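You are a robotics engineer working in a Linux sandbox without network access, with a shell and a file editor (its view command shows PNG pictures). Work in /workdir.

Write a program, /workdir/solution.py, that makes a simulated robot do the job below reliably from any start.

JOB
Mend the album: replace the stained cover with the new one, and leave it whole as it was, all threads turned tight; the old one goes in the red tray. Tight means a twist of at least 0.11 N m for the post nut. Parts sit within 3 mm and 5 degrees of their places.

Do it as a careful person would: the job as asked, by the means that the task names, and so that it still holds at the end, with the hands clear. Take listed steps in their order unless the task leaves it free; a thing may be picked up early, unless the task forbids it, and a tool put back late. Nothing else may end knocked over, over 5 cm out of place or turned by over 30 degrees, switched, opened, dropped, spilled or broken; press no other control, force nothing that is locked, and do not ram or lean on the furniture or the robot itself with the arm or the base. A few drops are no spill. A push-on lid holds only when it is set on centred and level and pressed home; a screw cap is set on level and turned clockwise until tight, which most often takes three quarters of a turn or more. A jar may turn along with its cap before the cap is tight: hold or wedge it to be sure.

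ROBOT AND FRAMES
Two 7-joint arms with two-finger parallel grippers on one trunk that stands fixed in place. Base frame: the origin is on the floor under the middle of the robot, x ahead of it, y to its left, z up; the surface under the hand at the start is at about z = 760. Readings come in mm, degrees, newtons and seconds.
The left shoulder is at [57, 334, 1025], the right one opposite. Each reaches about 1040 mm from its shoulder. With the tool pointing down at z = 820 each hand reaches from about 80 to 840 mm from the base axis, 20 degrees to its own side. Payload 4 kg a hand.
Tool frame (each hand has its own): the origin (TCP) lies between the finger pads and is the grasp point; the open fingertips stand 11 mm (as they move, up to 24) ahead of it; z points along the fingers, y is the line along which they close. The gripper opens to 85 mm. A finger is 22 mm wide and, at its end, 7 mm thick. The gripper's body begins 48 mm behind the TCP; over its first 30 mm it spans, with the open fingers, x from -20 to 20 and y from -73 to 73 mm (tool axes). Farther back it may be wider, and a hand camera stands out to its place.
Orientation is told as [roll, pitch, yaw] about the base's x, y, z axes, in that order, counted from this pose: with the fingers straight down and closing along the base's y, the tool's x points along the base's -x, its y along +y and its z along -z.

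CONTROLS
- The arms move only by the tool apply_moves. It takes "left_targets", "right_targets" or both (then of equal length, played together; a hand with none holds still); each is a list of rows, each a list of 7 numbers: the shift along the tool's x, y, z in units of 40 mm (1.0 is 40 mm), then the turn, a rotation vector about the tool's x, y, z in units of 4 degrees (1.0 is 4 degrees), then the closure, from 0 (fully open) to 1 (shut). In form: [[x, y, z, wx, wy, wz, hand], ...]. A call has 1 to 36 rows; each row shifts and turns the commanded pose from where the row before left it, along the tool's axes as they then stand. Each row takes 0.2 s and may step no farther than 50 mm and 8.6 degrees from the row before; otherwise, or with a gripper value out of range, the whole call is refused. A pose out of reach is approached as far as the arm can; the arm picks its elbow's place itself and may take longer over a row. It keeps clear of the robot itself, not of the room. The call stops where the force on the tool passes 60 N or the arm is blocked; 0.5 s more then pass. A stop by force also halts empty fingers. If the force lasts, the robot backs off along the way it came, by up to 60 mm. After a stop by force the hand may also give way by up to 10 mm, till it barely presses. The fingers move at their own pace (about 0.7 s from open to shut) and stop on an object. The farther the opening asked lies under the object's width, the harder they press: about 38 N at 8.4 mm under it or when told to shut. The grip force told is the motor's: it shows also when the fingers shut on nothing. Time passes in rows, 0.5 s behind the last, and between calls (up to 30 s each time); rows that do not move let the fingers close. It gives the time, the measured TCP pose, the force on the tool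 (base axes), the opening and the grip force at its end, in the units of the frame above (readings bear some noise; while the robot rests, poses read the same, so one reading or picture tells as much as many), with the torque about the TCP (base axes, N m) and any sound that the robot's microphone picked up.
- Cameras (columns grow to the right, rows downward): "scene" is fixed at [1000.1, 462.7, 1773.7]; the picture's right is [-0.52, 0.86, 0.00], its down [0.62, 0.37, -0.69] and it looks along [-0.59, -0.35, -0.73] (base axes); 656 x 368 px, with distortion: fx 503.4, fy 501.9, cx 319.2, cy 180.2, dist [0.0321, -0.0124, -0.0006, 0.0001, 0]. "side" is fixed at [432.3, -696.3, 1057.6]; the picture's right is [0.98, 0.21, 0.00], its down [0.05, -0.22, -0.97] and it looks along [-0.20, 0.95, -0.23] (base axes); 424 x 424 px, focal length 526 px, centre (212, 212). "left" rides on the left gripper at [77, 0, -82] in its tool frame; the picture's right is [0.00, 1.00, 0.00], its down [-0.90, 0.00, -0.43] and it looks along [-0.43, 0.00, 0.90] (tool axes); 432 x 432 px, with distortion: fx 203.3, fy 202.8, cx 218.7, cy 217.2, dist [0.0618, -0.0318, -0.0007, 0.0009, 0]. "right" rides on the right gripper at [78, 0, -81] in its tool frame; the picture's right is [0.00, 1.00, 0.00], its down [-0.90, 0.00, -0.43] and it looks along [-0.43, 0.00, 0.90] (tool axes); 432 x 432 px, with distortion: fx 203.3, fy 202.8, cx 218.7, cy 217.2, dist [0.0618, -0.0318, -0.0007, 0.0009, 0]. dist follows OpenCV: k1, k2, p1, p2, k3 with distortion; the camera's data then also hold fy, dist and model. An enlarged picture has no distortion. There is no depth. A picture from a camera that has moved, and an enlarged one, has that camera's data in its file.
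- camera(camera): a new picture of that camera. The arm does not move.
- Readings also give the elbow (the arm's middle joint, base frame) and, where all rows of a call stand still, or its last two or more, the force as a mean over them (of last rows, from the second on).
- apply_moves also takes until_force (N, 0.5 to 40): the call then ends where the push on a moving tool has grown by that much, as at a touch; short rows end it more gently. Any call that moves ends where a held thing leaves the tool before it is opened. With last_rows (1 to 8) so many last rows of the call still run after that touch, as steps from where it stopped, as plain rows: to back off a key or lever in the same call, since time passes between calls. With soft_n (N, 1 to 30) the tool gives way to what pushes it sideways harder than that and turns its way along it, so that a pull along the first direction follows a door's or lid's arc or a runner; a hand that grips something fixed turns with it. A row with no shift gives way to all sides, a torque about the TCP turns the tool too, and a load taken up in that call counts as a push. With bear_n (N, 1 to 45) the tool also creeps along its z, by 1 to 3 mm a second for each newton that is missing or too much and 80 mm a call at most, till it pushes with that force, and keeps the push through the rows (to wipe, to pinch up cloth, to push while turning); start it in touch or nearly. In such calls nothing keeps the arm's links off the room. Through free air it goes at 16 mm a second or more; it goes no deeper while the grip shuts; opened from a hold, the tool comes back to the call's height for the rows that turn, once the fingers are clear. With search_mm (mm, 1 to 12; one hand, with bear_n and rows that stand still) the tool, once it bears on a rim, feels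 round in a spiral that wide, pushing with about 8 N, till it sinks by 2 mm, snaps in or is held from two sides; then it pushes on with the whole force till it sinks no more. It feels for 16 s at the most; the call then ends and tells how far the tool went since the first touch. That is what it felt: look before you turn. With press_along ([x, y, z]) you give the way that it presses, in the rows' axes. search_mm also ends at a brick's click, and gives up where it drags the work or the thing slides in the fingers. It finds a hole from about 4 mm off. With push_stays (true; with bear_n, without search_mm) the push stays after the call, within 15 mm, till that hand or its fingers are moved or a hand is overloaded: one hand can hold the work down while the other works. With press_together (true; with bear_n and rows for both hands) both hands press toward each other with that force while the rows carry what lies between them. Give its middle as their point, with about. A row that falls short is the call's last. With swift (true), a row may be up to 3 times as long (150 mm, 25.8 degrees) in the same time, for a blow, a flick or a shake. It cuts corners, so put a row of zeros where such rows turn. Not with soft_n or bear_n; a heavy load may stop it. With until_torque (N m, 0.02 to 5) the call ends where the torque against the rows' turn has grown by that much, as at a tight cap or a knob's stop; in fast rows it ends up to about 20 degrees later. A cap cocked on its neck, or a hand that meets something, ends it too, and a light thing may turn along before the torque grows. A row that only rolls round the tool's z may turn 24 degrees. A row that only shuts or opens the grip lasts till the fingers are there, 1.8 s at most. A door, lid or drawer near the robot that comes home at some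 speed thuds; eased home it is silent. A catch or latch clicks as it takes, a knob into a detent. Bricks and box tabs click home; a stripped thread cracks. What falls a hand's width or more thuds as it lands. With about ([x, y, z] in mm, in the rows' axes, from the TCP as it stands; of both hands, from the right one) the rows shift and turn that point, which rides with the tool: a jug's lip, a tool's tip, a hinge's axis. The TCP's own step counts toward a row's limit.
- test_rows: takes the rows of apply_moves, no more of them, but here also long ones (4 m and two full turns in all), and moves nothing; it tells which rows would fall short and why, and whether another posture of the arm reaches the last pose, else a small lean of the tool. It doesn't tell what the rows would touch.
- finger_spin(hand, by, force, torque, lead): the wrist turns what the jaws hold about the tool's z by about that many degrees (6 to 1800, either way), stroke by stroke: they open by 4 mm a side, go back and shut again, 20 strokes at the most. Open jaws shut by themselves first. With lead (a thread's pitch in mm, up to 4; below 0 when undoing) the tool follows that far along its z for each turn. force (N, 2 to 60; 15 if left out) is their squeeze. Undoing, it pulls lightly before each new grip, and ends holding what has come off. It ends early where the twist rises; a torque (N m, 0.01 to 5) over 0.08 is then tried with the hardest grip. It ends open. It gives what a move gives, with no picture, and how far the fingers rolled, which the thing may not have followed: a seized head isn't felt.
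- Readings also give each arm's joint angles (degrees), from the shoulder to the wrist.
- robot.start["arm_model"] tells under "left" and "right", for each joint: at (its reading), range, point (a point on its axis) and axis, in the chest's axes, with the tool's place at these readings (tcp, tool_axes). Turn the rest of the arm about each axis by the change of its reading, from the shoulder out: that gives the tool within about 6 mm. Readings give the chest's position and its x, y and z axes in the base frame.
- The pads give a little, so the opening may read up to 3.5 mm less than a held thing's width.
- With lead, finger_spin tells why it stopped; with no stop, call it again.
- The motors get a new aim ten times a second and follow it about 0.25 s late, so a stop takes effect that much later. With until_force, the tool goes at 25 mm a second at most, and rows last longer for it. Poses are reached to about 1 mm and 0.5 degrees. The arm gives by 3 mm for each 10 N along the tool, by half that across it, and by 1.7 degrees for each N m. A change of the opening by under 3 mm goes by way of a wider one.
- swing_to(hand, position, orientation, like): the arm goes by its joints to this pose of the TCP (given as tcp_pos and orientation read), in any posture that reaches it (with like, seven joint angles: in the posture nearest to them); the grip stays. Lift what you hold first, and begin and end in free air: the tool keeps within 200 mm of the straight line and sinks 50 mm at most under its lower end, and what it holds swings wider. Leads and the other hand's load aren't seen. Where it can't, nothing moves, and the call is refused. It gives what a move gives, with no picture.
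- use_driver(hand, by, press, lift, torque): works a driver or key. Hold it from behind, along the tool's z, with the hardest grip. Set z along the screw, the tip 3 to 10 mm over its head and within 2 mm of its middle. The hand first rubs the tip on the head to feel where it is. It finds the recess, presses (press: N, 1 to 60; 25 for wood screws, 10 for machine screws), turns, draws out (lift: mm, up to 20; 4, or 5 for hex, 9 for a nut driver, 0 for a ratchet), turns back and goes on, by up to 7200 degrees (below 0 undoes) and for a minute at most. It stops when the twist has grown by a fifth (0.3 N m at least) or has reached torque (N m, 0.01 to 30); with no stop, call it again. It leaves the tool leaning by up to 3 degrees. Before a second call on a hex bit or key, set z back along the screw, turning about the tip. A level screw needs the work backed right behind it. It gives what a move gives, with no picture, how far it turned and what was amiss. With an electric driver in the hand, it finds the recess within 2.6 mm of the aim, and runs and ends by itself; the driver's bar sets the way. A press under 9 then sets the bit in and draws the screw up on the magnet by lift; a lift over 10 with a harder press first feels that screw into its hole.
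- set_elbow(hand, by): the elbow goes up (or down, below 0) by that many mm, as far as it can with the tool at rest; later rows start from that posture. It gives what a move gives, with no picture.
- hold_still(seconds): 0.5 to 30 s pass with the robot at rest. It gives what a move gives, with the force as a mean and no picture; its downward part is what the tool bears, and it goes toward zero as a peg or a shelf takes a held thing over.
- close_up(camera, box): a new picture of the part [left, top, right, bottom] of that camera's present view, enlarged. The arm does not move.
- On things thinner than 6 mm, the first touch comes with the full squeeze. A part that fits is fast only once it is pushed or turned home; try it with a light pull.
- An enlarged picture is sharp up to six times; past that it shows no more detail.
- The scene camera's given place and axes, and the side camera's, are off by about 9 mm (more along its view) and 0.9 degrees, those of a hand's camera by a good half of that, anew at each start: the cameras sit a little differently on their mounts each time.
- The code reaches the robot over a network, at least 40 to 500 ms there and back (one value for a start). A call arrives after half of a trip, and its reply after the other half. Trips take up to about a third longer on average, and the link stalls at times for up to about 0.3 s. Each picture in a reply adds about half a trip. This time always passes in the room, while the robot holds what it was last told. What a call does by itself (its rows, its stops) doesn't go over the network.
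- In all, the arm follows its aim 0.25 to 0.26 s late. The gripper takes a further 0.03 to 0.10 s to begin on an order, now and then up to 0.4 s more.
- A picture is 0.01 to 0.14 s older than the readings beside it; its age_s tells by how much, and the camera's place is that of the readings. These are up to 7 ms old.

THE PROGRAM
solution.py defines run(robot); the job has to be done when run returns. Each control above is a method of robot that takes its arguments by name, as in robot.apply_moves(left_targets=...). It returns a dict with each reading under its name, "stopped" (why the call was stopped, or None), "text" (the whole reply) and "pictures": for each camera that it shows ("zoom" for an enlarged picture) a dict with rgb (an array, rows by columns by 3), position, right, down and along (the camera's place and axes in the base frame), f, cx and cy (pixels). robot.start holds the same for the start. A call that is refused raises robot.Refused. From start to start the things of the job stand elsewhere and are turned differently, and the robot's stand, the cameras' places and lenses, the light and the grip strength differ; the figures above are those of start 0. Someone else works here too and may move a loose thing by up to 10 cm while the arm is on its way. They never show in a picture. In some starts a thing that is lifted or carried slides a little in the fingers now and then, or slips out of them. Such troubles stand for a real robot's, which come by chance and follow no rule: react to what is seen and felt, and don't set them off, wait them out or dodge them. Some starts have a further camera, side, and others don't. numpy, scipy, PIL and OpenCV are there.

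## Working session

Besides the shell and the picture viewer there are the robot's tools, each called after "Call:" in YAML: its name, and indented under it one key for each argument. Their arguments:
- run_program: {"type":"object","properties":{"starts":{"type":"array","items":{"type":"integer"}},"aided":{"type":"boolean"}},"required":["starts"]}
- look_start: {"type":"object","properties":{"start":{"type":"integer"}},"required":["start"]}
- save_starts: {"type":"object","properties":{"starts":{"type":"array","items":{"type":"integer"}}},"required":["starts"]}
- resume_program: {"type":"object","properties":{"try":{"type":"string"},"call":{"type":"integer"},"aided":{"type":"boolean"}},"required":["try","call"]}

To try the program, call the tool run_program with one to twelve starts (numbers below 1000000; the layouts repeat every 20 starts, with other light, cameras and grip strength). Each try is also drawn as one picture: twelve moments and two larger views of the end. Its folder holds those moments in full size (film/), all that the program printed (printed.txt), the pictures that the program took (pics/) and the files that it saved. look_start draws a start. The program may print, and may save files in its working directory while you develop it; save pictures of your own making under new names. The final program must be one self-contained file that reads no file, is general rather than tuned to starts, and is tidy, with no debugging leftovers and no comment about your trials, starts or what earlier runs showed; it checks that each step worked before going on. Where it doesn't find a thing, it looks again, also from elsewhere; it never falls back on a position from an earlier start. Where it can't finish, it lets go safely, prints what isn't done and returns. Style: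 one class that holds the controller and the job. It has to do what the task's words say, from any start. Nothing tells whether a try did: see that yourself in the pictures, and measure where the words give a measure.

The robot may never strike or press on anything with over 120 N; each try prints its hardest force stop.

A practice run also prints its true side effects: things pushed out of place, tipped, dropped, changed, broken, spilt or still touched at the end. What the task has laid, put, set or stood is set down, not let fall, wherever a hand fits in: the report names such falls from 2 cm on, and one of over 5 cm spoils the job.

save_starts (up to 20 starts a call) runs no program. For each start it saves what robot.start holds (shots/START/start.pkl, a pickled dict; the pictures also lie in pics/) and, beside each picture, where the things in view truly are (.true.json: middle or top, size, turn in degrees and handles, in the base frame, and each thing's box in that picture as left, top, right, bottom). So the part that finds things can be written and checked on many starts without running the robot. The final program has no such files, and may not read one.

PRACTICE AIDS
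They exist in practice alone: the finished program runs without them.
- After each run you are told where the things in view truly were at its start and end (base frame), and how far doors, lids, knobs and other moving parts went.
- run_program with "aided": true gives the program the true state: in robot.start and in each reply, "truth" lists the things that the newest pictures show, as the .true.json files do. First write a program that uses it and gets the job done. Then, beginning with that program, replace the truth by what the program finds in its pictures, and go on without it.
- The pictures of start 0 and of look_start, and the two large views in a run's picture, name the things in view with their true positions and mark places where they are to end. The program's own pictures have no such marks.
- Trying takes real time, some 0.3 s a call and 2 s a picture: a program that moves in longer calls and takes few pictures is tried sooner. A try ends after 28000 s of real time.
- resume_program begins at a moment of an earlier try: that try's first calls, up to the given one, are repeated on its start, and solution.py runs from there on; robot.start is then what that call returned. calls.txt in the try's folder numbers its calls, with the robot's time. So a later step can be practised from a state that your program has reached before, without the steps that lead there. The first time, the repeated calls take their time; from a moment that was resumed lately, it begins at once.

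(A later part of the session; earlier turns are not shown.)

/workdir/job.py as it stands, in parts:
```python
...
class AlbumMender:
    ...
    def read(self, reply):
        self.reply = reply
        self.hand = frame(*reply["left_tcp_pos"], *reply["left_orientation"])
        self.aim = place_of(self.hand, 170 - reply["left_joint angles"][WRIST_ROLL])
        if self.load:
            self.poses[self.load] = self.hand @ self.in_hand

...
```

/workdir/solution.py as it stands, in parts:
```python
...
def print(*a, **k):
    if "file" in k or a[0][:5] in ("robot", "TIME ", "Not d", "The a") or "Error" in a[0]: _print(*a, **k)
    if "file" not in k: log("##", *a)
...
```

```bash
cd /workdir && sed -n 440,880p job.py
```

```text
    def lift(self, name):
        """Take the gripped part as the load and raise it slowly, as it may be on the posts."""
        self.load, self.poses[name] = name, self.hand @ self.in_hand
        if name == self.top:
            self.top = "album"
        self.rise(7)

    def pick(self, name):
        """Lift a loose part; first right it if it lies wrong, and pull it clear if it is hemmed in."""
        for least in np.linspace(10, 55, TRIES):   # each slide is to be longer than the last
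            hand, room = self.best_grasp(name, self.poses[name])
            spots = self.free_spots(name) if toppled(name, self.poses[name]) else None
            if name == "strip" and lean(self.poses[name]) > (PROPPED if room < -1 else 65):
                self.knock_over(name, least)
            elif room < -1 or not self.approach(name, hand, 4.0 if room > 2 else 2.2):
                if name in COVERS and place_of(self.poses[name])[ROLL] < -PROPPED:
                    self.draw_down(name)
                else:
                    self.pull_clear(name, least)
            elif spots:
                self.turn_over(name, spots)
            else:
                self.grip(name)
                self.lift(name)
                return
            self.unsure.add(name)
            self.find(name)
        raise LookupError(f"no hold is found on the {name}")

    def way_out(self, name, least):
        """The slide, of some least length, that gives the fingers the most room at a part with the least hindrance."""
        pose, options = self.poses[name], []
        body = to_base(pose, fill(PARTS[name].boxes, 8))
        if not toppled(name, pose):   # once off what it leans on, it lies level
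            pose = frame(*pose[:2, 3], body[:, Z].min(), yaw=heading(pose))
        body[:, Z] = np.maximum(body[:, Z], body[:, Z].min() + 3)
        for turn in range(0, 360, 20):
            cost = 0.0
            for length in range(10, 101, 10):
                shift = to_base(frame(yaw=turn), [length, 0, 0])
                end = body.mean(0) + shift
                cost += 0.1 + 0.5 * max(0, -self.clearance(body + shift, name))
                cost += 0.3 * (max(0, self.front_edge() + 10 - end[X])
                               + max(0, np.linalg.norm(end[:2] - SHOULDER) - REACH))
                if length >= least:
                    room = self.best_grasp(name, moved(pose, *shift))[1]
                    options.append((room - cost, shift * (length + 6) / length))
                    if room >= 4 or cost > 10:
                        break
        return max(options, key=lambda option: option[0])[1]

    def pull_clear(self, name, least):
        """Slide a part, under the shut fingertips, away from what keeps the fingers from it."""
        if self.on_album(name):
            raise RuntimeError(f"the fingers do not get down beside the {name}")
        print(f"No room at the {name}; pulling it clear.")
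        self.rise()
        shift, middle = self.way_out(name, least), to_base(self.poses[name], middle_of(PARTS[name]))
        hand, _ = self.roomiest(name, [frame(*middle, yaw=yaw) @ frame(offset, 0, TIP + 3)
                                       for offset, yaw in grid((0, 6, -6), range(0, 360, 15))], 0)
        self.set_opening(0)
        self.travel(moved(hand, z=17))
        self.feel_down(27, 27)
        self.play(self.pause(3) + self.rows_by(shift, 4), bear_n=5)
        self.rise()

    def draw_down(self, name):
        """Hook a propped-up cover's bar with the shut fingertips and draw it outward, so that the cover sinks."""
        print(f"The {name} is propped up; drawing it down.")
        pose = self.poses[name]
        roll, yaw = max(place_of(pose)[ROLL], -50), heading(pose)
        hand = frame(*to_base(pose, BEHIND_BAR), roll=roll, yaw=yaw) @ frame(z=TIP)
        self.set_opening(0)
        self.travel(hand @ frame(z=12))
        self.feel_down(16, 16, -hand[:3, Z])
        self.play(self.rows_by(7 * pose[:3, Y], 2) + self.rows_by(25 * frame(yaw=yaw)[:3, Y], 2), until_force=10)
        self.rise()

    def knock_over(self, name, least):
        """Push the strip off its edge or its prop with the shut fingertips, toward the side with more room."""
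        print(f"The {name} is tipped up; laying it flat.")
        part, pose = PARTS[name], self.poses[name]
        middle = facing(pose @ frame(*middle_of(part)), heading(pose))
        beside = to_local(middle, to_base(pose, corners_of(part)))[:, Y].max() + 10
        lying = fill(part.boxes, 8) - (0, 12, 6)
        side = max((middle, middle @ frame(yaw=180)), key=lambda way: self.clearance(to_base(way, lying), name))
        hand, room = self.roomiest(name, [side @ frame(offset, beside, TIP + 3) for offset in ALONG_SPINE], 0)
        if room < 0:
            self.pull_clear(name, least)
            return
        self.set_opening(0)
        self.travel(hand)
        self.settle(hand, 1.0)
        self.play(self.rows_by(-15 * side[:3, Y], 2) + self.pause(2), until_force=10)
        self.rise()

    def turn_over(self, name, spots):
        """Lift a toppled nut and set it down with the hand leaning so as to turn it toward upright."""
        print(f"The {name} has toppled; turning it over.")
        self.grip(name)
        pitch = min(55.0, abs(np.degrees(np.arctan2(self.in_hand[X, Z], self.in_hand[Z, Z]))))
        from_middle = frame(*-to_base(self.in_hand, NUT_MIDDLE))
        hands = [kept_above(frame(*spot[:2, 3], self.table + 11, pitch=pitch, yaw=yaw) @ from_middle, self.table)
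                 for spot in spots for yaw in sideways_yaws(spot[:3, 3])]
        self.home = self.roomiest(name, hands, NUT.width + 8)[0] @ self.in_hand
        self.lift(name)
        self.set_down()

    def set_down(self):
        """Lay the load at its home."""
        name = self.load
        target = self.home @ np.linalg.inv(self.in_hand)
        above = moved(target, z=POST_TOP + 10 + self.table - to_base(self.home, corners_of(PARTS[name]))[:, Z].min())
        self.travel(above)
        self.settle(above, 1.5)
        self.feel_down(self.aim[Z] - target[Z, 3] + 8, 14)
        if self.aim[Z] > target[Z, 3] + 9:
            raise RuntimeError(f"something lies where the {name} is to go")
        self.release(name)

    def set_down_elsewhere(self):
        if self.load in COVERS or toppled(self.load, self.in_hand):
            self.feel_down(self.aim[Z] - self.table - TIP + 8, 60)
            self.release(self.load)
        else:
            self.home = self.free_spots(self.load)[0]
            self.set_down()

    def let_go(self):
        """After trouble: set down what is held, at its home or else where it can be, and lift the hand."""
        for way in (self.set_down, self.set_down_elsewhere):
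            try:
                if self.load:
                    way()
            except (RuntimeError, self.robot.Refused) as trouble:
                print(f"While setting down: {trouble}.")
        self.load = None
        if self.closure == 1:
            self.play(self.rows_easing() + self.rows_opening(self.reply["left_opening"] + 8))
        self.rise(10)

    def lower_on_posts(self, seat, tolerance):
        """Lower the load's holes over the posts, circling if it catches; tell whether it reached its seat."""
        above = frame(*seat[:2, 3], self.table + POST_TOP + 3, yaw=heading(seat))
        self.travel(moved(above, z=7) @ np.linalg.inv(self.in_hand))
        self.sight_load()
        self.settle(above @ np.linalg.inv(self.in_hand), 0.3)
        self.feel_down(self.poses[self.load][Z, 3] - seat[Z, 3] + 3, 40)
        for radius in (0.0, 1.0, 2.0):
            circle = [to_base(frame(yaw=turn), [radius, 0, 0]) for turn in range(0, 361, 45) if radius]
            steps = np.diff([np.zeros(3), *circle, np.zeros(3)], axis=0)
            self.play([row for step in steps for row in self.rows_by(step)] + self.pause(4), bear_n=3.5)
            if -4 < self.poses[self.load][Z, 3] - seat[Z, 3] < tolerance:
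                return True
        return False

    # ----- the nuts -----

    def nut_height(self, name):
        return self.poses[name][Z, 3] - self.table

    def count_stroke(self, name, rise):
        self.poses[name][Z, 3] = self.table + np.clip(self.nut_height(name) + rise, STRIP_TOP, THREAD_TOP)

    def nut_grasp(self, name, yaw):
        return moved(facing(self.poses[name], yaw), z=NUT.hold)

    def reach_nut(self, name, yaw):
        if not self.approach(name, self.nut_grasp(name, yaw)):
            raise RuntimeError(f"the fingers do not get down beside the {name}")

    def take_hold(self, name):
        """See the nut between the open fingers, centre them on it and grip it."""
        if not self.recognise(name):
            raise RuntimeError(f"the {name} is no longer between the fingers")
        self.settle(self.nut_grasp(name, self.aim[YAW]), 0.6)
        self.grip(name)

    def wind_back(self, yaw):
        """Open the fingers, lift them clear of the strip, and roll the hand back for the next stroke."""
        self.play(self.rows_easing() + self.rows_opening(NUT.width + 8) + self.rows_up(3) + self.rows_twisting(yaw))

    def is_threaded(self):
        """Whether a light pull on the gripped nut meets the album's weight; if so, ease it back."""
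        self.play(self.rows_easing() + self.rows_up(4.5, 2.5) + self.pause(6))
        threaded = self.reply["left_mean force"][Z] < -1.4
        if threaded:
            self.play(self.rows_up(-4.5, 1.5))
        return threaded

    def barely_on(self, name):
        return self.nut_height(name) > THREAD_TOP - 1.2

    def unscrew(self, name):
        """Turn a nut off its post, stroke by stroke, and lift it."""
        self.reach_nut(name, STROKE_CCW if self.barely_on(name) else STROKE_CW)
        if self.barely_on(name):   # if caught in the thread's very end, it only comes off after a turn inward
            self.take_hold(name)
            if not self.is_threaded():
                self.lift(name)
                return
            self.play(self.rows_twisting(STROKE_CW, 8.2), bear_n=7, until_torque=0.2)
            self.count_stroke(name, -STROKE_RISE)
            self.wind_back(STROKE_CW)
        for _ in range(14):
            self.take_hold(name)
            if self.nut_height(name) < STRIP_TOP + 0.6:
                self.play(self.rows_twisting(self.aim[YAW] + 30, 6), bear_n=9)
            self.play(self.rows_twisting(STROKE_CCW))
            self.count_stroke(name, STROKE_RISE)
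            if self.barely_on(name) and not self.is_threaded():
                self.lift(name)
                return
            self.wind_back(STROKE_CW)
        raise RuntimeError(f"the {name} does not come off")

    def gauge_nut(self, name):
        """Rest the held nut on the strip, to feel how low it sits in the fingers."""
        spot = facing(self.poses["album"] @ frame(0.3 * SEATS[name][X, 3], 0, STRIP_TOP), STROKE_CCW)
        self.travel(moved(spot, z=9) @ np.linalg.inv(self.in_hand))
        if not self.feel_down(13, 13):
            raise RuntimeError("the strip is not felt")
        self.play(self.pause(4), bear_n=3)
        self.in_hand = moved(self.in_hand, z=STRIP_TOP - self.nut_height(name))
        self.read(self.reply)

    def start_nut(self, name):
        """Seat the held nut on its post and turn it onto the thread; tell whether it took."""
        self.find_album()
        spot = facing(self.poses["album"] @ frame(SEATS[name][X, 3]), STROKE_CCW)
        self.stand_over(spot[:3, 3] + [0, 0, POST_TOP], STROKE_CCW)
        seat = moved(self.sight_posts(spot, [0], STRIP_TOP), z=THREAD_TOP)
        self.gauge_nut(name)
        if not self.lower_on_posts(seat, 1.0) and not self.is_threaded():
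            return False
        self.load, self.poses[name] = None, seat
        axis = (FLIP @ self.in_hand[:3, 3]).tolist()
        self.play(self.rows_twisting(STROKE_CW, 8.2), bear_n=7, until_torque=0.2, about=axis)
        if not self.is_threaded():
            self.lift(name)
            return False
        self.count_stroke(name, -STROKE_RISE)
        self.wind_back(STROKE_CCW)
        return True

    def holds_twist(self):
        """Whether two small further turns meet the twist of a tight nut."""
        twists = []
        for _ in range(2):
            self.play(self.rows_twisting(self.aim[YAW] - 4, 2.5), bear_n=9)
            twists.append(self.reply["left_torque"][Z])
        return np.mean(twists) >= TIGHT

    def tighten(self, name):
        """Turn a nut down, stroke by stroke, until it is tight; the push keeps the album from turning."""
        for _ in range(14):
            self.take_hold(name)
            rate = 24.0 if self.nut_height(name) > STRIP_TOP + 1.8 else 8.2
            if self.play(self.rows_twisting(STROKE_CW, rate), bear_n=9, until_torque=0.22) and self.holds_twist():
                self.release(name)
                return
            self.count_stroke(name, STROKE_RISE * (self.aim[YAW] - STROKE_CCW) / (STROKE_CCW - STROKE_CW))
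            self.wind_back(STROKE_CCW)
        raise RuntimeError(f"the {name} does not get tight")

    # ----- the steps of the job -----

    def touch_table(self):
        spot = self.free_spots("near nut")[0]
        self.set_opening(0)
        self.travel(moved(spot, z=140))
        if not self.feel_down(140 - TIP + 50, 62):
            raise RuntimeError("the table is not felt")
        self.play(self.pause(5), bear_n=3)
        self.table = self.hand[Z, 3] - TIP
        self.rise()

    def calibrate(self):
        """Learn how the camera sits from four views of the old cover; tell whether they agree."""
        part, pose, views = PARTS[self.top], self.poses[self.top], []
        self.set_opening(85)
        for turn, height, aside in ((0, 160, 50), (0, 120, -50), (100, 190, 0), (190, 130, 0)):
            self.stand_over(to_base(pose, middle_of(part)), heading(pose) + turn, height, aside)
            views.append(self.look(to_base(pose, corners_of(part) * [1.2, 1.2, 1])))
        seen = [fit([view], part.edges, pose, (8, 8, 10, 1, 1, 3))[0] for view in views]
        mount = self.mount
        for _ in range(3):
            matches = [match(view, part.edges, shown, 2.5) for view, shown in zip(views, seen)]
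            pose, error = solve(views, matches, pose, (20, 20, 0, 0, 0, 10), (8, 8, 8, 1, 1, 1))
            mount, seen, views = mount @ error, [pose] * len(views), [corrected(view, error) for view in views]
        agreed = min(agreement(view, part.edges, pose) for view in views)
        if agreed < 0.7 or likeness(views[0], part, pose) < part.likeness:
            return False
        self.mount = mount
        self.move_album(pose)
        return True

    def get_ready(self, name):
        """Find the album by its cover, feel the table's height, and learn how the camera sits."""
        self.swing("right")
        self.swing("left")
        for guess in self.sightings(name):
            self.poses.clear()
            self.move_album(guess)
            self.touch_table()
            self.move_album(guess)
            if self.calibrate():
                return
        raise LookupError("the album is nowhere to be seen")

    def find_supply(self, name):
        self.find(name)
        self.poses["cover rest"] = moved(self.poses[name], z=-12)

    def take_off(self, name):
        """Take a nut or the strip off the posts and lay it on the table."""
        spot = self.free_spots(name)[0]
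        self.find_album()
        self.find(name)
        if PARTS[name] is NUT and self.on_album(name):
            self.unscrew(name)
        else:
            self.pick(name)
        self.home = spot
        self.set_down()
        self.find(name)
        if self.poses[name][Z, 3] > self.table + 3 or lean(self.poses[name]) > 5:
            raise RuntimeError(f"the {name} does not lie on the table")

    def in_tray(self, name):
        x, y, z = abs(to_local(self.poses["tray"], to_base(self.poses[name], corners_of(PARTS[name])))).max(0)
        return x < 95 and y < 75 and z < TRAY_FLOOR + 14

    def discard(self, name):
        """See to it that the old cover lies in the tray."""
        self.find("tray")
        if self.top == name:
            self.find_album()
        else:
            self.find(name)
        if name in self.fallen or not self.in_tray(name):
            self.fallen.discard(name)
            self.pick(name)
            self.home = self.poses["tray"] @ IN_TRAY
            self.find("tray")
            self.home = self.poses["tray"] @ IN_TRAY
            self.sight_load()
            self.set_down()
            self.find(name)
        if not self.in_tray(name):
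            raise RuntimeError(f"the {name} does not lie in the tray")

    def put_on(self, name):
        """Lay the new cover or the strip over the posts."""
        self.find(name)
        self.pick(name)
        foot = SEATS[name][Z, 3]
        for _ in range(3):
            self.find_album()
            self.move_album(self.sight_posts(self.poses["album"], [-POST_X, POST_X], foot))
            if self.lower_on_posts(self.poses["album"] @ SEATS[name], 3.0):
                break
            self.rise(7)
        else:
            raise RuntimeError(f"the {name} does not go over the posts")
        self.release(name)
        self.find(name)
        under = frame(*self.poses[name][:2, 3], self.table, yaw=heading(self.poses[name]))
        posts = self.sight_posts(under, [-POST_X, POST_X], foot + PARTS[name].boxes[-1][-1])
        self.top = "new cover"
        self.move_album(posts)

    def screw_on(self, name):
        """Put a nut on its post and turn it tight."""
        self.find_album()
        self.find(name)
        if self.on_album(name) and self.barely_on(name):
            self.take_off(name)
        if self.on_album(name):
            self.reach_nut(name, STROKE_CCW)
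        else:
            self.pick(name)
            if not any(self.start_nut(name) for _ in range(2)):
                raise RuntimeError(f"the {name} does not take the thread")
        self.tighten(name)
        if self.nut_height(name) > STRIP_TOP + 1.5:
            self.take_off(name)
            raise RuntimeError(f"the {name} jammed before it was down")

    def check_album(self, name):
        self.find_album()
        for nut in ("near nut", "far nut"):
            self.find(nut)
            if not self.on_album(nut):
                raise RuntimeError(f"the {nut} is not on the {name}")

    def attempt(self, step, name):
        """Try a step on a part until it works, with a fresh look at the part after each trouble."""
        tries = TRIES
        while tries > 0:
            try:
                step(name)
                return True
            except (RuntimeError, LookupError, ValueError, self.robot.Refused) as trouble:
                print(f"Trouble: {trouble}.")
                tries -= TRIES / 2 if isinstance(trouble, LookupError) else 1
                self.unsure.add(name)
                with contextlib.suppress(RuntimeError, self.robot.Refused):
                    self.let_go()
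        return False

    def mend(self):
        steps = [("find", self.get_ready, "stained cover"),
                 ("find", self.find, "tray"),
                 ("find", self.find_supply, "new cover"),
                 ("take off", self.take_off, "near nut"),
                 ("take off", self.take_off, "far nut"),
                 ("take off", self.take_off, "strip"),
                 ("discard", self.discard, "stained cover"),
                 ("put on", self.put_on, "new cover"),
                 ("put on", self.put_on, "strip"),
                 ("screw on", self.screw_on, "near nut"),
                 ("screw on", self.screw_on, "far nut"),
                 ("check", self.discard, "stained cover"),
                 ("check", self.check_album, "album")]
        while steps and self.attempt(*steps[0][1:]):
            steps.pop(0)
        with contextlib.suppress(RuntimeError, self.robot.Refused):
            self.travel(frame(*OUTLOOKS[0], self.table + 300))
        undone = "; ".join(f"{verb} the {name}" for verb, _, name in steps)
        print(f"Not done: {undone}." if undone else "The album is mended.")


def run(robot):
    AlbumMender(robot).mend()
```

```bash
cd /workdir && cat vis.py job.py > solution.py && cp solution.py final_032.py && cp vis.py vis_032.py && cp job.py job_032.py && python -c "import ast,sys; ast.parse(open('solution.py').read()); import solution; print('ok')" && (python -m pyflakes solution.py 2>/dev/null; true) && awk 'length>120' solution.py | wc -l && grep -n -i -E "truth|open\(|pickle|imwrite|debug|start [0-9]" solution.py
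```

```text
ok
0
```

Call:
run_program:
  starts: [300,301,302,303,304,305,306,307,308,309,310,311]
  aided: false

```text
start 300: the program ran to its end; ended at 1132 s after 488 calls; force stops 0; side effects: none; picture: runs/032_start300/film.png
truly, at the start (base frame, mm): album middle [430.0, 85.0, 784.0], turned -113.0 degrees; new cover middle [362.0, 275.0, 777.0], turned -99.0 degrees; spine strip middle [447.0, 125.0, 796.0], turned -113.0 degrees; post nut middle [409.0, 141.0, 805.0], turned -113.0 degrees; post nut middle [486.0, 108.0, 805.0], turned -113.0 degrees; stained cover middle [430.0, 85.0, 787.0], turned -113.0 degrees; red tray top [377.0, -120.0, 764.0], turned -90.0 degrees; red tray middle [377.0, -120.0, 771.0], turned -90.0 degrees; cover rest middle [362.0, 275.0, 766.0], turned -9.0 degrees; cover board middle [615.0, 220.0, 761.0], turned -87.0 degrees; bone folder middle [725.0, 289.0, 763.0], turned -82.0 degrees; blank board middle [615.0, -30.0, 761.0], turned 2.0 degrees; eraser middle [730.0, 160.0, 766.0], turned -70.0 degrees; blank board middle [620.0, 70.0, 761.0], turned -3.0 degrees; lamp post middle [944.0, 393.0, 1115.0], turned to 0.0 degrees (shut 0.0, open 60.0)
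truly, at the end (base frame, mm): album middle [422.0, 69.0, 784.0], turned -107.0 degrees; new cover middle [422.0, 69.0, 787.0], turned -107.0 degrees; spine strip middle [434.0, 110.0, 796.0], turned -107.0 degrees; post nut middle [394.0, 123.0, 805.0], turned -6.0 degrees; post nut middle [474.0, 98.0, 805.0], turned 28.0 degrees; stained cover middle [376.0, -131.0, 769.0], turned -90.0 degrees; red tray top [377.0, -120.0, 764.0], turned -90.0 degrees; blank board middle [620.0, 70.0, 761.0], turned -3.0 degrees; red tray middle [377.0, -120.0, 771.0], turned -90.0 degrees; blank board middle [615.0, -30.0, 761.0], turned 2.0 degrees; curved needle middle [548.0, -549.0, 763.0], turned 84.0 degrees; cover board middle [615.0, 220.0, 761.0], turned -87.0 degrees; cover rest middle [362.0, 274.0, 766.0], turned -9.0 degrees; red thread tail middle [608.0, -571.0, 763.0]; eraser middle [730.0, 160.0, 766.0], turned -70.0 degrees; pencil middle [745.0, 0.0, 764.0], turned 82.0 degrees
truly, parts that move: lamp post turns from 0 (shut) to 60 (open) degrees: 0 at the start, 0 to 0 on the way, 0 at the end
Trouble: the stained cover slipped out of the fingers.
The album is mended.

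start 301: the program ran to its end; ended at 967 s after 472 calls; force stops 0; side effects: none; picture: runs/032_start301/film.png
truly, at the start (base frame, mm): album middle [528.0, 35.0, 784.0], turned -85.0 degrees; new cover middle [447.0, 220.0, 777.0], turned -82.0 degrees; spine strip middle [524.0, 78.0, 796.0], turned -85.0 degrees; post nut middle [482.0, 74.0, 805.0], turned -85.0 degrees; post nut middle [565.0, 82.0, 805.0], turned -85.0 degrees; stained cover middle [528.0, 35.0, 787.0], turned -85.0 degrees; red tray top [477.0, -170.0, 764.0], turned -90.0 degrees; red tray middle [477.0, -170.0, 771.0], turned -90.0 degrees; cover rest middle [447.0, 220.0, 766.0], turned 8.0 degrees; blank board middle [715.0, -80.0, 761.0], turned 2.0 degrees; blank board middle [720.0, 20.0, 761.0], turned -3.0 degrees; cover board middle [715.0, 170.0, 761.0], turned -87.0 degrees; bone folder middle [825.0, 238.0, 763.0], turned -82.0 degrees; pencil middle [845.0, -50.0, 764.0], turned 82.0 degrees
truly, at the end (base frame, mm): album middle [527.0, 27.0, 784.0], turned -73.0 degrees; new cover middle [527.0, 27.0, 787.0], turned -73.0 degrees; spine strip middle [515.0, 69.0, 796.0], turned -73.0 degrees; post nut middle [474.0, 56.0, 805.0], turned 120.0 degrees; post nut middle [555.0, 80.0, 805.0], turned 26.0 degrees; stained cover middle [475.0, -181.0, 769.0], turned -90.0 degrees; red tray top [477.0, -170.0, 764.0], turned -90.0 degrees; cover rest middle [447.0, 220.0, 766.0], turned 8.0 degrees; red tray middle [477.0, -170.0, 771.0], turned -90.0 degrees; blank board middle [720.0, 20.0, 761.0], turned -3.0 degrees; cover board middle [715.0, 170.0, 761.0], turned -87.0 degrees; blank board middle [715.0, -80.0, 761.0], turned 2.0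 degrees
Trouble: the near nut slipped out of the fingers.
The album is mended.

start 302: the program ran to its end; ended at 975 s after 437 calls; force stops 0; side effects: none; picture: runs/032_start302/film.png
truly, at the start (base frame, mm): album middle [388.0, 83.0, 784.0], turned -55.0 degrees; new cover middle [431.0, 265.0, 777.0], turned -68.0 degrees; spine strip middle [363.0, 118.0, 796.0], turned -55.0 degrees; post nut middle [329.0, 95.0, 805.0], turned -55.0 degrees; post nut middle [398.0, 142.0, 805.0], turned -55.0 degrees; stained cover middle [388.0, 83.0, 787.0], turned -55.0 degrees; red tray top [377.0, -120.0, 764.0], turned -90.0 degrees; red tray middle [377.0, -120.0, 771.0], turned -90.0 degrees; blank board middle [615.0, -30.0, 761.0], turned 2.0 degrees; blank board middle [620.0, 70.0, 761.0], turned -3.0 degrees; cover board middle [615.0, 220.0, 761.0], turned -87.0 degrees; bone folder middle [725.0, 289.0, 763.0], turned -82.0 degrees
truly, at the end (base frame, mm): album middle [381.0, 87.0, 784.0], turned -45.0 degrees; new cover middle [382.0, 87.0, 787.0], turned -45.0 degrees; spine strip middle [351.0, 117.0, 796.0], turned -45.0 degrees; post nut middle [321.0, 88.0, 805.0], turned 64.0 degrees; post nut middle [381.0, 147.0, 805.0], turned 62.0 degrees; stained cover middle [376.0, -129.0, 769.0], turned -90.0 degrees; red tray top [377.0, -120.0, 764.0], turned -90.0 degrees; blank board middle [620.0, 70.0, 761.0], turned -3.0 degrees; red tray middle [377.0, -120.0, 771.0], turned -90.0 degrees; blank board middle [615.0, -30.0, 761.0], turned 2.0 degrees; cover rest middle [431.0, 266.0, 766.0], turned 22.0 degrees; curved needle middle [548.0, -549.0, 763.0], turned 84.0 degrees; cover board middle [615.0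, 220.0, 761.0], turned -87.0 degrees; red thread tail middle [608.0, -571.0, 763.0]; eraser middle [730.0, 160.0, 766.0], turned -70.0 degrees; pencil middle [745.0, 0.0, 764.0], turned 82.0 degrees
The album is mended.

start 303: the program ran to its end; ended at 1184 s after 512 calls; force stops 0; side effects: none; picture: runs/032_start303/film.png
truly, at the start (base frame, mm): album middle [488.0, -36.0, 784.0], turned -104.0 degrees; new cover middle [545.0, 131.0, 777.0], turned -105.0 degrees; spine strip middle [499.0, 6.0, 796.0], turned -104.0 degrees; post nut middle [458.0, 16.0, 805.0], turned -104.0 degrees; post nut middle [540.0, -4.0, 805.0], turned -104.0 degrees; stained cover middle [488.0, -36.0, 787.0], turned -104.0 degrees; red tray top [477.0, -220.0, 764.0], turned -90.0 degrees; red tray middle [477.0, -220.0, 771.0], turned -90.0 degrees; blank board middle [715.0, -130.0, 761.0], turned 2.0 degrees; blank board middle [720.0, -30.0, 761.0], turned -3.0 degrees; cover board middle [715.0, 120.0, 761.0], turned -87.0 degrees
truly, at the end (base frame, mm): album middle [486.0, -47.0, 784.0], turned -102.0 degrees; new cover middle [486.0, -47.0, 787.0], turned -102.0 degrees; spine strip middle [495.0, -5.0, 796.0], turned -102.0 degrees; post nut middle [454.0, 4.0, 805.0], turned 29.0 degrees; post nut middle [536.0, -14.0, 805.0], turned 30.0 degrees; stained cover middle [477.0, -231.0, 769.0], turned -90.0 degrees; red tray top [477.0, -220.0, 764.0], turned -90.0 degrees; cover rest middle [545.0, 131.0, 766.0], turned -15.0 degrees; red tray middle [477.0, -220.0, 771.0], turned -90.0 degrees; cover board middle [715.0, 120.0, 761.0], turned -87.0 degrees; blank board middle [720.0, -30.0, 761.0], turned -3.0 degrees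; blank board middle [715.0, -130.0, 761.0], turned 2.0 degrees
Trouble: the stained cover slipped out of the fingers.
Trouble: the near nut is no longer under the hand.
The album is mended.

start 304: the program ran to its end; ended at 941 s after 463 calls; force stops 0; side effects: none; picture: runs/032_start304/film.png
truly, at the start (base frame, mm): album middle [374.0, 111.0, 784.0], turned -84.0 degrees; new cover middle [333.0, 252.0, 777.0], turned -92.0 degrees; spine strip middle [370.0, 154.0, 796.0], turned -84.0 degrees; post nut middle [328.0, 150.0, 805.0], turned -84.0 degrees; post nut middle [411.0, 158.0, 805.0], turned -84.0 degrees; stained cover middle [374.0, 111.0, 787.0], turned -84.0 degrees; red tray top [377.0, -120.0, 764.0], turned -90.0 degrees; red tray middle [377.0, -120.0, 771.0], turned -90.0 degrees; blank board middle [615.0, -30.0, 761.0], turned 2.0 degrees; blank board middle [620.0, 70.0, 761.0], turned -3.0 degrees; cover board middle [615.0, 220.0, 761.0], turned -87.0 degrees; bone folder middle [725.0, 289.0, 763.0], turned -82.0 degrees; pencil middle [745.0, 0.0, 764.0], turned 82.0 degrees
truly, at the end (base frame, mm): album middle [391.0, 105.0, 784.0], turned -76.0 degrees; new cover middle [391.0, 104.0, 787.0], turned -76.0 degrees; spine strip middle [382.0, 147.0, 796.0], turned -76.0 degrees; post nut middle [340.0, 137.0, 805.0], turned 29.0 degrees; post nut middle [422.0, 157.0, 805.0], turned 26.0 degrees; stained cover middle [373.0, -131.0, 769.0], turned -90.0 degrees; red tray top [377.0, -120.0, 764.0], turned -90.0 degrees; blank board middle [620.0, 70.0, 761.0], turned -3.0 degrees; red tray middle [377.0, -120.0, 771.0], turned -90.0 degrees; blank board middle [615.0, -30.0, 761.0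], turned 2.0 degrees; cover rest middle [333.0, 252.0, 766.0], turned -2.0 degrees; cover board middle [615.0, 220.0, 761.0], turned -87.0 degrees; red thread tail middle [608.0, -571.0, 763.0]; eraser middle [730.0, 160.0, 766.0], turned -70.0 degrees; pencil middle [745.0, 0.0, 764.0], turned 82.0 degrees; red thread middle [618.0, -551.0, 763.0]
The album is mended.

start 305: the program ran to its end; ended at 898 s after 456 calls; force stops 0; side effects: none; picture: runs/032_start305/film.png
truly, at the start (base frame, mm): album middle [412.0, 16.0, 784.0], turned -125.0 degrees; new cover middle [378.0, 227.0, 777.0], turned -101.0 degrees; spine strip middle [436.0, 52.0, 796.0], turned -125.0 degrees; post nut middle [402.0, 76.0, 805.0], turned -125.0 degrees; post nut middle [471.0, 28.0, 805.0], turned -125.0 degrees; stained cover middle [412.0, 16.0, 787.0], turned -125.0 degrees; red tray top [377.0, -170.0, 764.0], turned -90.0 degrees; cover rest middle [378.0, 227.0, 766.0], turned -11.0 degrees; cover board middle [615.0, 170.0, 761.0], turned -87.0 degrees; red tray middle [377.0, -170.0, 771.0], turned -90.0 degrees; bone folder middle [725.0, 238.0, 763.0], turned -82.0 degrees; blank board middle [620.0, 20.0, 761.0], turned -3.0 degrees; eraser middle [730.0, 110.0, 766.0], turned -70.0 degrees; blank board middle [615.0, -80.0, 761.0], turned 2.0 degrees; ruler middle [795.0, 50.0, 761.0], turned -88.0 degrees
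truly, at the end (base frame, mm): album middle [426.0, 10.0, 784.0], turned -122.0 degrees; new cover middle [426.0, 10.0, 787.0], turned -122.0 degrees; spine strip middle [448.0, 46.0, 796.0], turned -122.0 degrees; post nut middle [413.0, 69.0, 805.0], turned -8.0 degrees; post nut middle [484.0, 24.0, 805.0], turned -10.0 degrees; stained cover middle [376.0, -181.0, 769.0], turned -90.0 degrees; red tray top [377.0, -170.0, 764.0], turned -90.0 degrees; blank board middle [620.0, 20.0, 761.0], turned -3.0 degrees; cover rest middle [378.0, 227.0, 766.0], turned -11.0 degrees; cover board middle [615.0, 170.0, 761.0], turned -87.0 degrees; blank board middle [615.0, -80.0, 761.0], turned 2.0 degrees; red tray middle [377.0, -170.0, 771.0], turned -90.0 degrees; curved needle middle [548.0, -599.0, 763.0], turned 84.0 degrees; eraser middle [730.0, 110.0, 766.0], turned -70.0 degrees; red thread tail middle [608.0, -621.0, 763.0]; red thread middle [618.0, -601.0, 763.0]
The album is mended.

start 306: the program ran to its end; ended at 2214 s after 1041 calls; force stops 0; side effects: none; picture: runs/032_start306/film.png
truly, at the start (base frame, mm): album middle [385.0, 77.0, 784.0], turned -87.0 degrees; new cover middle [341.0, 215.0, 777.0], turned -94.0 degrees; spine strip middle [383.0, 120.0, 796.0], turned -87.0 degrees; post nut middle [341.0, 118.0, 805.0], turned -87.0 degrees; post nut middle [425.0, 122.0, 805.0], turned -87.0 degrees; stained cover middle [385.0, 77.0, 787.0], turned -87.0 degrees; red tray top [377.0, -120.0, 764.0], turned -90.0 degrees; red tray middle [377.0, -120.0, 771.0], turned -90.0 degrees; blank board middle [615.0, -30.0, 761.0], turned 2.0 degrees; cover board middle [615.0, 220.0, 761.0], turned -87.0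 degrees; blank board middle [620.0, 70.0, 761.0], turned -3.0 degrees; bone folder middle [725.0, 288.0, 763.0], turned -82.0 degrees; pencil middle [745.0, 0.0, 764.0], turned 82.0 degrees; eraser middle [730.0, 160.0, 766.0], turned -70.0 degrees
truly, at the end (base frame, mm): album middle [381.0, 82.0, 784.0], turned -85.0 degrees; new cover middle [308.0, 215.0, 777.0], turned -101.0 degrees; spine strip middle [377.0, 125.0, 796.0], turned -85.0 degrees; post nut middle [358.0, 142.0, 770.0], turned -11.0 degrees; post nut middle [419.0, 129.0, 805.0], turned -85.0 degrees; stained cover middle [381.0, 82.0, 787.0], turned -85.0 degrees; red tray top [377.0, -120.0, 764.0], turned -90.0 degrees; blank board middle [620.0, 70.0, 761.0], turned -3.0 degrees; red tray middle [377.0, -120.0, 771.0], turned -90.0 degrees; blank board middle [615.0, -30.0, 761.0], turned 2.0 degrees; cover rest middle [339.0, 216.0, 766.0], turned -7.0 degrees; cover board middle [615.0, 220.0, 761.0], turned -87.0 degrees; red thread tail middle [608.0, -571.0, 763.0]; eraser middle [730.0, 160.0, 766.0], turned -70.0 degrees; pencil middle [745.0, 0.0, 764.0], turned 82.0 degrees; red thread middle [618.0, -551.0, 763.0]
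truly, parts that move: lamp switch turns from -12 (shut) to 12 (open) degrees: 12 at the start, 12 to 12 on the way, 12 at the end; lamp post turns from 0 (shut) to 60 (open) degrees: 0 at the start, 0 to 0 on the way, 0 at the end
Trouble: the near nut slipped out of the fingers.
No room at the near nut; pulling it clear.
Trouble: something is in the hand's way.
No room at the near nut; pulling it clear.
Trouble: the near nut is nowhere to be seen.
Trouble: the near nut is nowhere to be seen.
Not done: take off the near nut; take off the far nut; take off the strip; discard the stained cover; put on the new cover; put on the strip; screw on the near nut; screw on the far nut; check the stained cover; check the album.

start 307: the program ran to its end; ended at 1219 s after 510 calls; force stops 0; side effects: none; picture: runs/032_start307/film.png
truly, at the start (base frame, mm): album middle [418.0, 113.0, 784.0], turned -102.0 degrees; new cover middle [449.0, 291.0, 777.0], turned -66.0 degrees; spine strip middle [426.0, 156.0, 796.0], turned -102.0 degrees; post nut middle [385.0, 164.0, 805.0], turned -102.0 degrees; post nut middle [468.0, 147.0, 805.0], turned -102.0 degrees; stained cover middle [418.0, 113.0, 787.0], turned -102.0 degrees; red tray top [427.0, -70.0, 764.0], turned -90.0 degrees; red tray middle [427.0, -70.0, 771.0], turned -90.0 degrees; blank board middle [665.0, 20.0, 761.0], turned 2.0 degrees; blank board middle [670.0, 120.0, 761.0], turned -3.0 degrees; pencil middle [795.0, 50.0, 764.0], turned 82.0 degrees; thread roll middle [852.0, -127.0, 783.0], turned -78.0 degrees; cover board middle [665.0, 270.0, 761.0], turned -87.0 degrees
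truly, at the end (base frame, mm): album middle [420.0, 101.0, 784.0], turned -94.0 degrees; new cover middle [420.0, 101.0, 787.0], turned -94.0 degrees; spine strip middle [423.0, 144.0, 796.0], turned -94.0 degrees; post nut middle [381.0, 147.0, 805.0], turned 30.0 degrees; post nut middle [465.0, 141.0, 805.0], turned 40.0 degrees; stained cover middle [429.0, -75.0, 769.0], turned -90.0 degrees; red tray top [427.0, -70.0, 764.0], turned -90.0 degrees; red tray middle [427.0, -70.0, 771.0], turned -90.0 degrees; blank board middle [665.0, 20.0, 761.0], turned 2.0 degrees; blank board middle [670.0, 120.0, 761.0], turned -3.0 degrees; cover rest middle [449.0, 291.0, 766.0], turned 24.0 degrees; curved needle middle [598.0, -499.0, 763.0], turned 84.0 degrees; cover board middle [665.0, 270.0, 761.0], turned -87.0 degrees; red thread tail middle [658.0, -521.0, 763.0]
truly, parts that move: lamp switch turns from -12 (shut) to 12 (open) degrees: 12 at the start, 12 to 12 on the way, 12 at the end
Trouble: the far nut slipped out of the fingers.
Trouble: the strip is no longer under the hand.
The album is mended.

start 308: the program ran to its end; ended at 953 s after 449 calls; force stops 0; side effects: none; picture: runs/032_start308/film.png
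truly, at the start (base frame, mm): album middle [419.0, 64.0, 784.0], turned -92.0 degrees; new cover middle [375.0, 227.0, 777.0], turned -118.0 degrees; spine strip middle [420.0, 107.0, 796.0], turned -92.0 degrees; post nut middle [378.0, 109.0, 805.0], turned -92.0 degrees; post nut middle [462.0, 106.0, 805.0], turned -92.0 degrees; stained cover middle [419.0, 64.0, 787.0], turned -92.0 degrees; red tray top [377.0, -170.0, 764.0], turned -90.0 degrees; red tray middle [377.0, -170.0, 771.0], turned -90.0 degrees; blank board middle [615.0, -80.0, 761.0], turned 2.0 degrees; cover board middle [615.0, 170.0, 761.0], turned -87.0 degrees; blank board middle [620.0, 20.0, 761.0], turned -3.0 degrees; bone folder middle [725.0, 239.0, 763.0], turned -82.0 degrees; eraser middle [730.0, 110.0, 766.0], turned -70.0 degrees; pencil middle [745.0, -50.0, 764.0], turned 82.0 degrees
truly, at the end (base frame, mm): album middle [423.0, 60.0, 784.0], turned -86.0 degrees; new cover middle [423.0, 61.0, 787.0], turned -86.0 degrees; spine strip middle [420.0, 103.0, 796.0], turned -85.0 degrees; post nut middle [378.0, 100.0, 805.0], turned 31.0 degrees; post nut middle [462.0, 106.0, 805.0], turned 28.0 degrees; stained cover middle [376.0, -180.0, 769.0], turned -90.0 degrees; red tray top [377.0, -170.0, 764.0], turned -90.0 degrees; blank board middle [620.0, 20.0, 761.0], turned -3.0 degrees; cover rest middle [375.0, 227.0, 766.0], turned -28.0 degrees; cover board middle [615.0, 170.0, 761.0], turned -87.0 degrees; blank board middle [615.0, -80.0, 761.0], turned 2.0 degrees; red tray middle [377.0, -170.0, 771.0], turned -90.0 degrees; eraser middle [730.0, 110.0, 766.0], turned -70.0 degrees; red thread tail middle [608.0, -621.0, 763.0]; red thread middle [618.0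, -601.0, 763.0]; pencil middle [745.0, -50.0, 764.0], turned 82.0 degrees
truly, parts that move: lamp switch turns from -12 (shut) to 12 (open) degrees: 12 at the start, 12 to 12 on the way, 12 at the end
The album is mended.

start 309: the program ran to its end; ended at 956 s after 433 calls; force stops 0; side effects: none; picture: runs/032_start309/film.png
truly, at the start (base frame, mm): album middle [500.0, -34.0, 784.0], turned -110.0 degrees; new cover middle [489.0, 159.0, 777.0], turned -91.0 degrees; spine strip middle [515.0, 6.0, 796.0], turned -110.0 degrees; post nut middle [475.0, 21.0, 805.0], turned -110.0 degrees; post nut middle [554.0, -8.0, 805.0], turned -110.0 degrees; stained cover middle [500.0, -34.0, 787.0], turned -110.0 degrees; red tray top [477.0, -220.0, 764.0], turned -90.0 degrees; red tray middle [477.0, -220.0, 771.0], turned -90.0 degrees; blank board middle [715.0, -130.0, 761.0], turned 2.0 degrees; blank board middle [720.0, -30.0, 761.0], turned -3.0 degrees; cover board middle [715.0, 120.0, 761.0], turned -87.0 degrees; pencil middle [845.0, -100.0, 764.0], turned 82.0 degrees
truly, at the end (base frame, mm): album middle [507.0, -34.0, 784.0], turned -107.0 degrees; new cover middle [506.0, -34.0, 787.0], turned -108.0 degrees; spine strip middle [520.0, 6.0, 796.0], turned -108.0 degrees; post nut middle [480.0, 19.0, 805.0], turned 8.0 degrees; post nut middle [560.0, -6.0, 805.0], turned 14.0 degrees; stained cover middle [478.0, -225.0, 769.0], turned -90.0 degrees; red tray top [477.0, -220.0, 764.0], turned -90.0 degrees; cover rest middle [489.0, 159.0, 766.0], turned -1.0 degrees; red tray middle [477.0, -220.0, 771.0], turned -90.0 degrees; cover board middle [715.0, 120.0, 761.0], turned -87.0 degrees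; blank board middle [720.0, -30.0, 761.0], turned -3.0 degrees; blank board middle [715.0, -130.0, 761.0], turned 2.0 degrees
truly, parts that move: lamp switch turns from -12 (shut) to 12 (open) degrees: 12 at the start, 12 to 12 on the way, 12 at the end
The album is mended.

start 310: the program ran to its end; ended at 933 s after 469 calls; force stops 0; side effects: none; picture: runs/032_start310/film.png
truly, at the start (base frame, mm): album middle [456.0, -15.0, 784.0], turned -73.0 degrees; new cover middle [494.0, 150.0, 777.0], turned -105.0 degrees; spine strip middle [444.0, 26.0, 796.0], turned -73.0 degrees; post nut middle [403.0, 13.0, 805.0], turned -73.0 degrees; post nut middle [484.0, 38.0, 805.0], turned -73.0 degrees; stained cover middle [456.0, -15.0, 787.0], turned -73.0 degrees; red tray top [427.0, -220.0, 764.0], turned -90.0 degrees; red tray middle [427.0, -220.0, 771.0], turned -90.0 degrees; cover board middle [665.0, 120.0, 761.0], turned -87.0 degrees; blank board middle [665.0, -130.0, 761.0], turned 2.0 degrees; blank board middle [670.0, -30.0, 761.0], turned -3.0 degrees; bone folder middle [775.0, 188.0, 763.0], turned -82.0 degrees; eraser middle [780.0, 60.0, 766.0], turned -70.0 degrees; pencil middle [795.0, -100.0, 764.0], turned 82.0 degrees; thread roll middle [852.0, -277.0, 783.0], turned -78.0 degrees
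truly, at the end (base frame, mm): album middle [457.0, -19.0, 784.0], turned -68.0 degrees; new cover middle [458.0, -19.0, 787.0], turned -67.0 degrees; spine strip middle [442.0, 20.0, 796.0], turned -67.0 degrees; post nut middle [402.0, 5.0, 805.0], turned 32.0 degrees; post nut middle [480.0, 37.0, 805.0], turned 66.0 degrees; stained cover middle [425.0, -224.0, 769.0], turned -90.0 degrees; red tray top [427.0, -220.0, 764.0], turned -90.0 degrees; cover rest middle [494.0, 151.0, 766.0], turned -15.0 degrees; cover board middle [665.0, 120.0, 761.0], turned -87.0 degrees; blank board middle [670.0, -30.0, 761.0], turned -3.0 degrees; red tray middle [427.0, -220.0, 771.0], turned -90.0 degrees; blank board middle [665.0, -130.0, 761.0], turned 2.0 degrees; eraser middle [780.0, 60.0, 766.0], turned -70.0 degrees
Trouble: the stained cover slipped out of the fingers.
The album is mended.

start 311: the program ran to its end; ended at 1454 s after 640 calls; force stops 0; side effects: none; picture: runs/032_start311/film.png
truly, at the start (base frame, mm): album middle [506.0, 22.0, 784.0], turned -78.0 degrees; new cover middle [476.0, 239.0, 777.0], turned -102.0 degrees; spine strip middle [496.0, 64.0, 796.0], turned -78.0 degrees; post nut middle [455.0, 55.0, 805.0], turned -78.0 degrees; post nut middle [537.0, 73.0, 805.0], turned -78.0 degrees; stained cover middle [506.0, 22.0, 787.0], turned -78.0 degrees; red tray top [477.0, -170.0, 764.0], turned -90.0 degrees; red tray middle [477.0, -170.0, 771.0], turned -90.0 degrees; cover board middle [715.0, 170.0, 761.0], turned -87.0 degrees; blank board middle [715.0, -80.0, 761.0], turned 2.0 degrees; bone folder middle [825.0, 238.0, 763.0], turned -82.0 degrees; blank board middle [720.0, 20.0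, 761.0], turned -3.0 degrees
truly, at the end (base frame, mm): album middle [516.0, 21.0, 784.0], turned -69.0 degrees; new cover middle [516.0, 21.0, 787.0], turned -69.0 degrees; spine strip middle [500.0, 61.0, 796.0], turned -69.0 degrees; post nut middle [461.0, 46.0, 805.0], turned 29.0 degrees; post nut middle [540.0, 76.0, 805.0], turned 66.0 degrees; stained cover middle [474.0, -179.0, 769.0], turned -90.0 degrees; red tray top [477.0, -170.0, 764.0], turned -90.0 degrees; cover rest middle [476.0, 239.0, 766.0], turned -12.0 degrees; red tray middle [477.0, -170.0, 771.0], turned -90.0 degrees; blank board middle [720.0, 20.0, 761.0], turned -3.0 degrees; cover board middle [715.0, 170.0, 761.0], turned -87.0 degrees; blank board middle [715.0, -80.0, 761.0], turned 2.0 degrees
Trouble: the far nut is no longer under the hand.
Trouble: the far nut slipped out of the fingers.
The far nut has toppled; turning it over.
Trouble: the far nut slipped out of the fingers.
The far nut has toppled; turning it over.
The far nut has toppled; turning it over.
The far nut has toppled; turning it over.
The album is mended.
```

```bash
cd /workdir; ls runs/032_start306 runs/032_start306/film; ls runs/032_start306/pics | wc -l; cat raw.py; cat off2.py; sed -n 1,5p runs/032_start306/calls.txt
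```

```text
runs/032_start306:
calls.txt
film
film.png
pics
printed.txt
solution.py

runs/032_start306/film:
00_0s.png
01_55s.png
02_103s.png
03_197s.png
04_322s.png
05_506s.png
06_738s.png
07_910s.png
08_1120s.png
09_1459s.png
10_1803s.png
11_2214s.png
868
# views from a clean run's pics folder
from off2 import *
import json
_d=pickle.load(open('runs/022_start108/v001.pkl','rb')); EYE=np.linalg.inv(_d['hand'])@camera_of(_d['pic'])
def nums(run): return sorted(int(os.path.basename(f).split('_')[0]) for f in glob.glob(f'runs/{run}/pics/*_zoom.png'))
def R(run,n,mount=np.eye(4),opening=85):
    p=json.load(open(f'runs/{run}/pics/{n:03d}_zoom.json')); p['rgb']=cv2.imread(f'runs/{run}/pics/{n:03d}_zoom.png')[:,:,::-1]
    v=make_view(p,mount,camera_of(p)@np.linalg.inv(EYE),opening,None); v.n=n; return v
def calib(run,x,y,yaw):
    part=PARTS['stained cover']; pose=frame(x,y,782,yaw=yaw+90)@frame(y=43)
    views=[R(run,n) for n in nums(run)[2:6]]
    seen=[fit([v],part.edges,pose,(8,8,10,1,1,3))[0] for v in views]; mount=np.eye(4)
    for _ in range(3):
        ms=[match(v,part.edges,s,2.5) for v,s in zip(views,seen)]
        pose,e=solve(views,ms,pose,(20,20,0,0,0,10),(8,8,8,1,1,1)); mount,seen,views=mount@e,[pose]*4,[corrected(v,e) for v in views]
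    print('cal',place_of(mount),[round(agreement(v,part.edges,pose),2) for v in views]); return mount
from vis import *
import pickle,glob,time,os
np.set_printoptions(precision=2,suppress=True,linewidth=220)
NM={'strip':'spine strip','near nut':'post nut','far nut':'post nut','tray':'red tray'}
def V(run,n):
    d=pickle.load(open(f'runs/{run}/v{n:03d}.pkl','rb')); ih,nm=d['load']
    v=make_view(d['pic'],d['mount'],d['hand'],d['opening'],(ih,PARTS[nm]) if nm else None); v.truth=d['truth']; v.poses=d['poses']; v.table=d['table']; v.n=n; return v
def true(v,name,p=None):
    p=v.hand[:2,3] if p is None else p
    t=min([t for t in v.truth if t['name']==NM.get(name,name) and 'centre' in t],key=lambda t:np.linalg.norm(np.array(t['centre'][:2])-p))
    return frame(*t['centre'][:2],t['foot_top_z'][0],yaw=t['yaw']+90)@frame(y=43 if 'cover' in name or name=='album' else 0)
def diff(a,b): return place_of(np.linalg.inv(b)@a)
def draw(v,items,sc=1):
    im=cv2.resize((v.rgb*255).astype('u1'),None,fx=sc,fy=sc,interpolation=cv2.INTER_CUBIC)
    for e,p in items:
        pts,n,px,w=match(v,e,p,3.); s=v.focal/np.linalg.norm(p[:3,3]-v.camera[:3,3])
        for u,q,ww in zip(project(v,to_base(p,pts)),px,w):
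            cv2.circle(im,tuple(int(x) for x in ((u+.5)*sc-.5)*8),10,(0,255,0) if ww>.15 and np.linalg.norm(u-q)<max(1,.3*s) else (255,0,255),-1,cv2.LINE_AA,3)
    return im[:,:,::-1]
def mosaic(ims,cols,sz,out='t.png'):
    ims=[cv2.resize(np.ascontiguousarray(i),(sz,sz),interpolation=cv2.INTER_AREA) for i in ims]
    while len(ims)%cols: ims.append(np.zeros_like(ims[0]))
    cv2.imwrite(out,np.vstack([np.hstack(ims[i:i+cols]) for i in range(0,len(ims),cols)]))
1 4.6 s swing_to
2 6.7 s swing_to
3 7.7 s apply_moves
4 9.9 s apply_moves
5 10.2 s close_up
```

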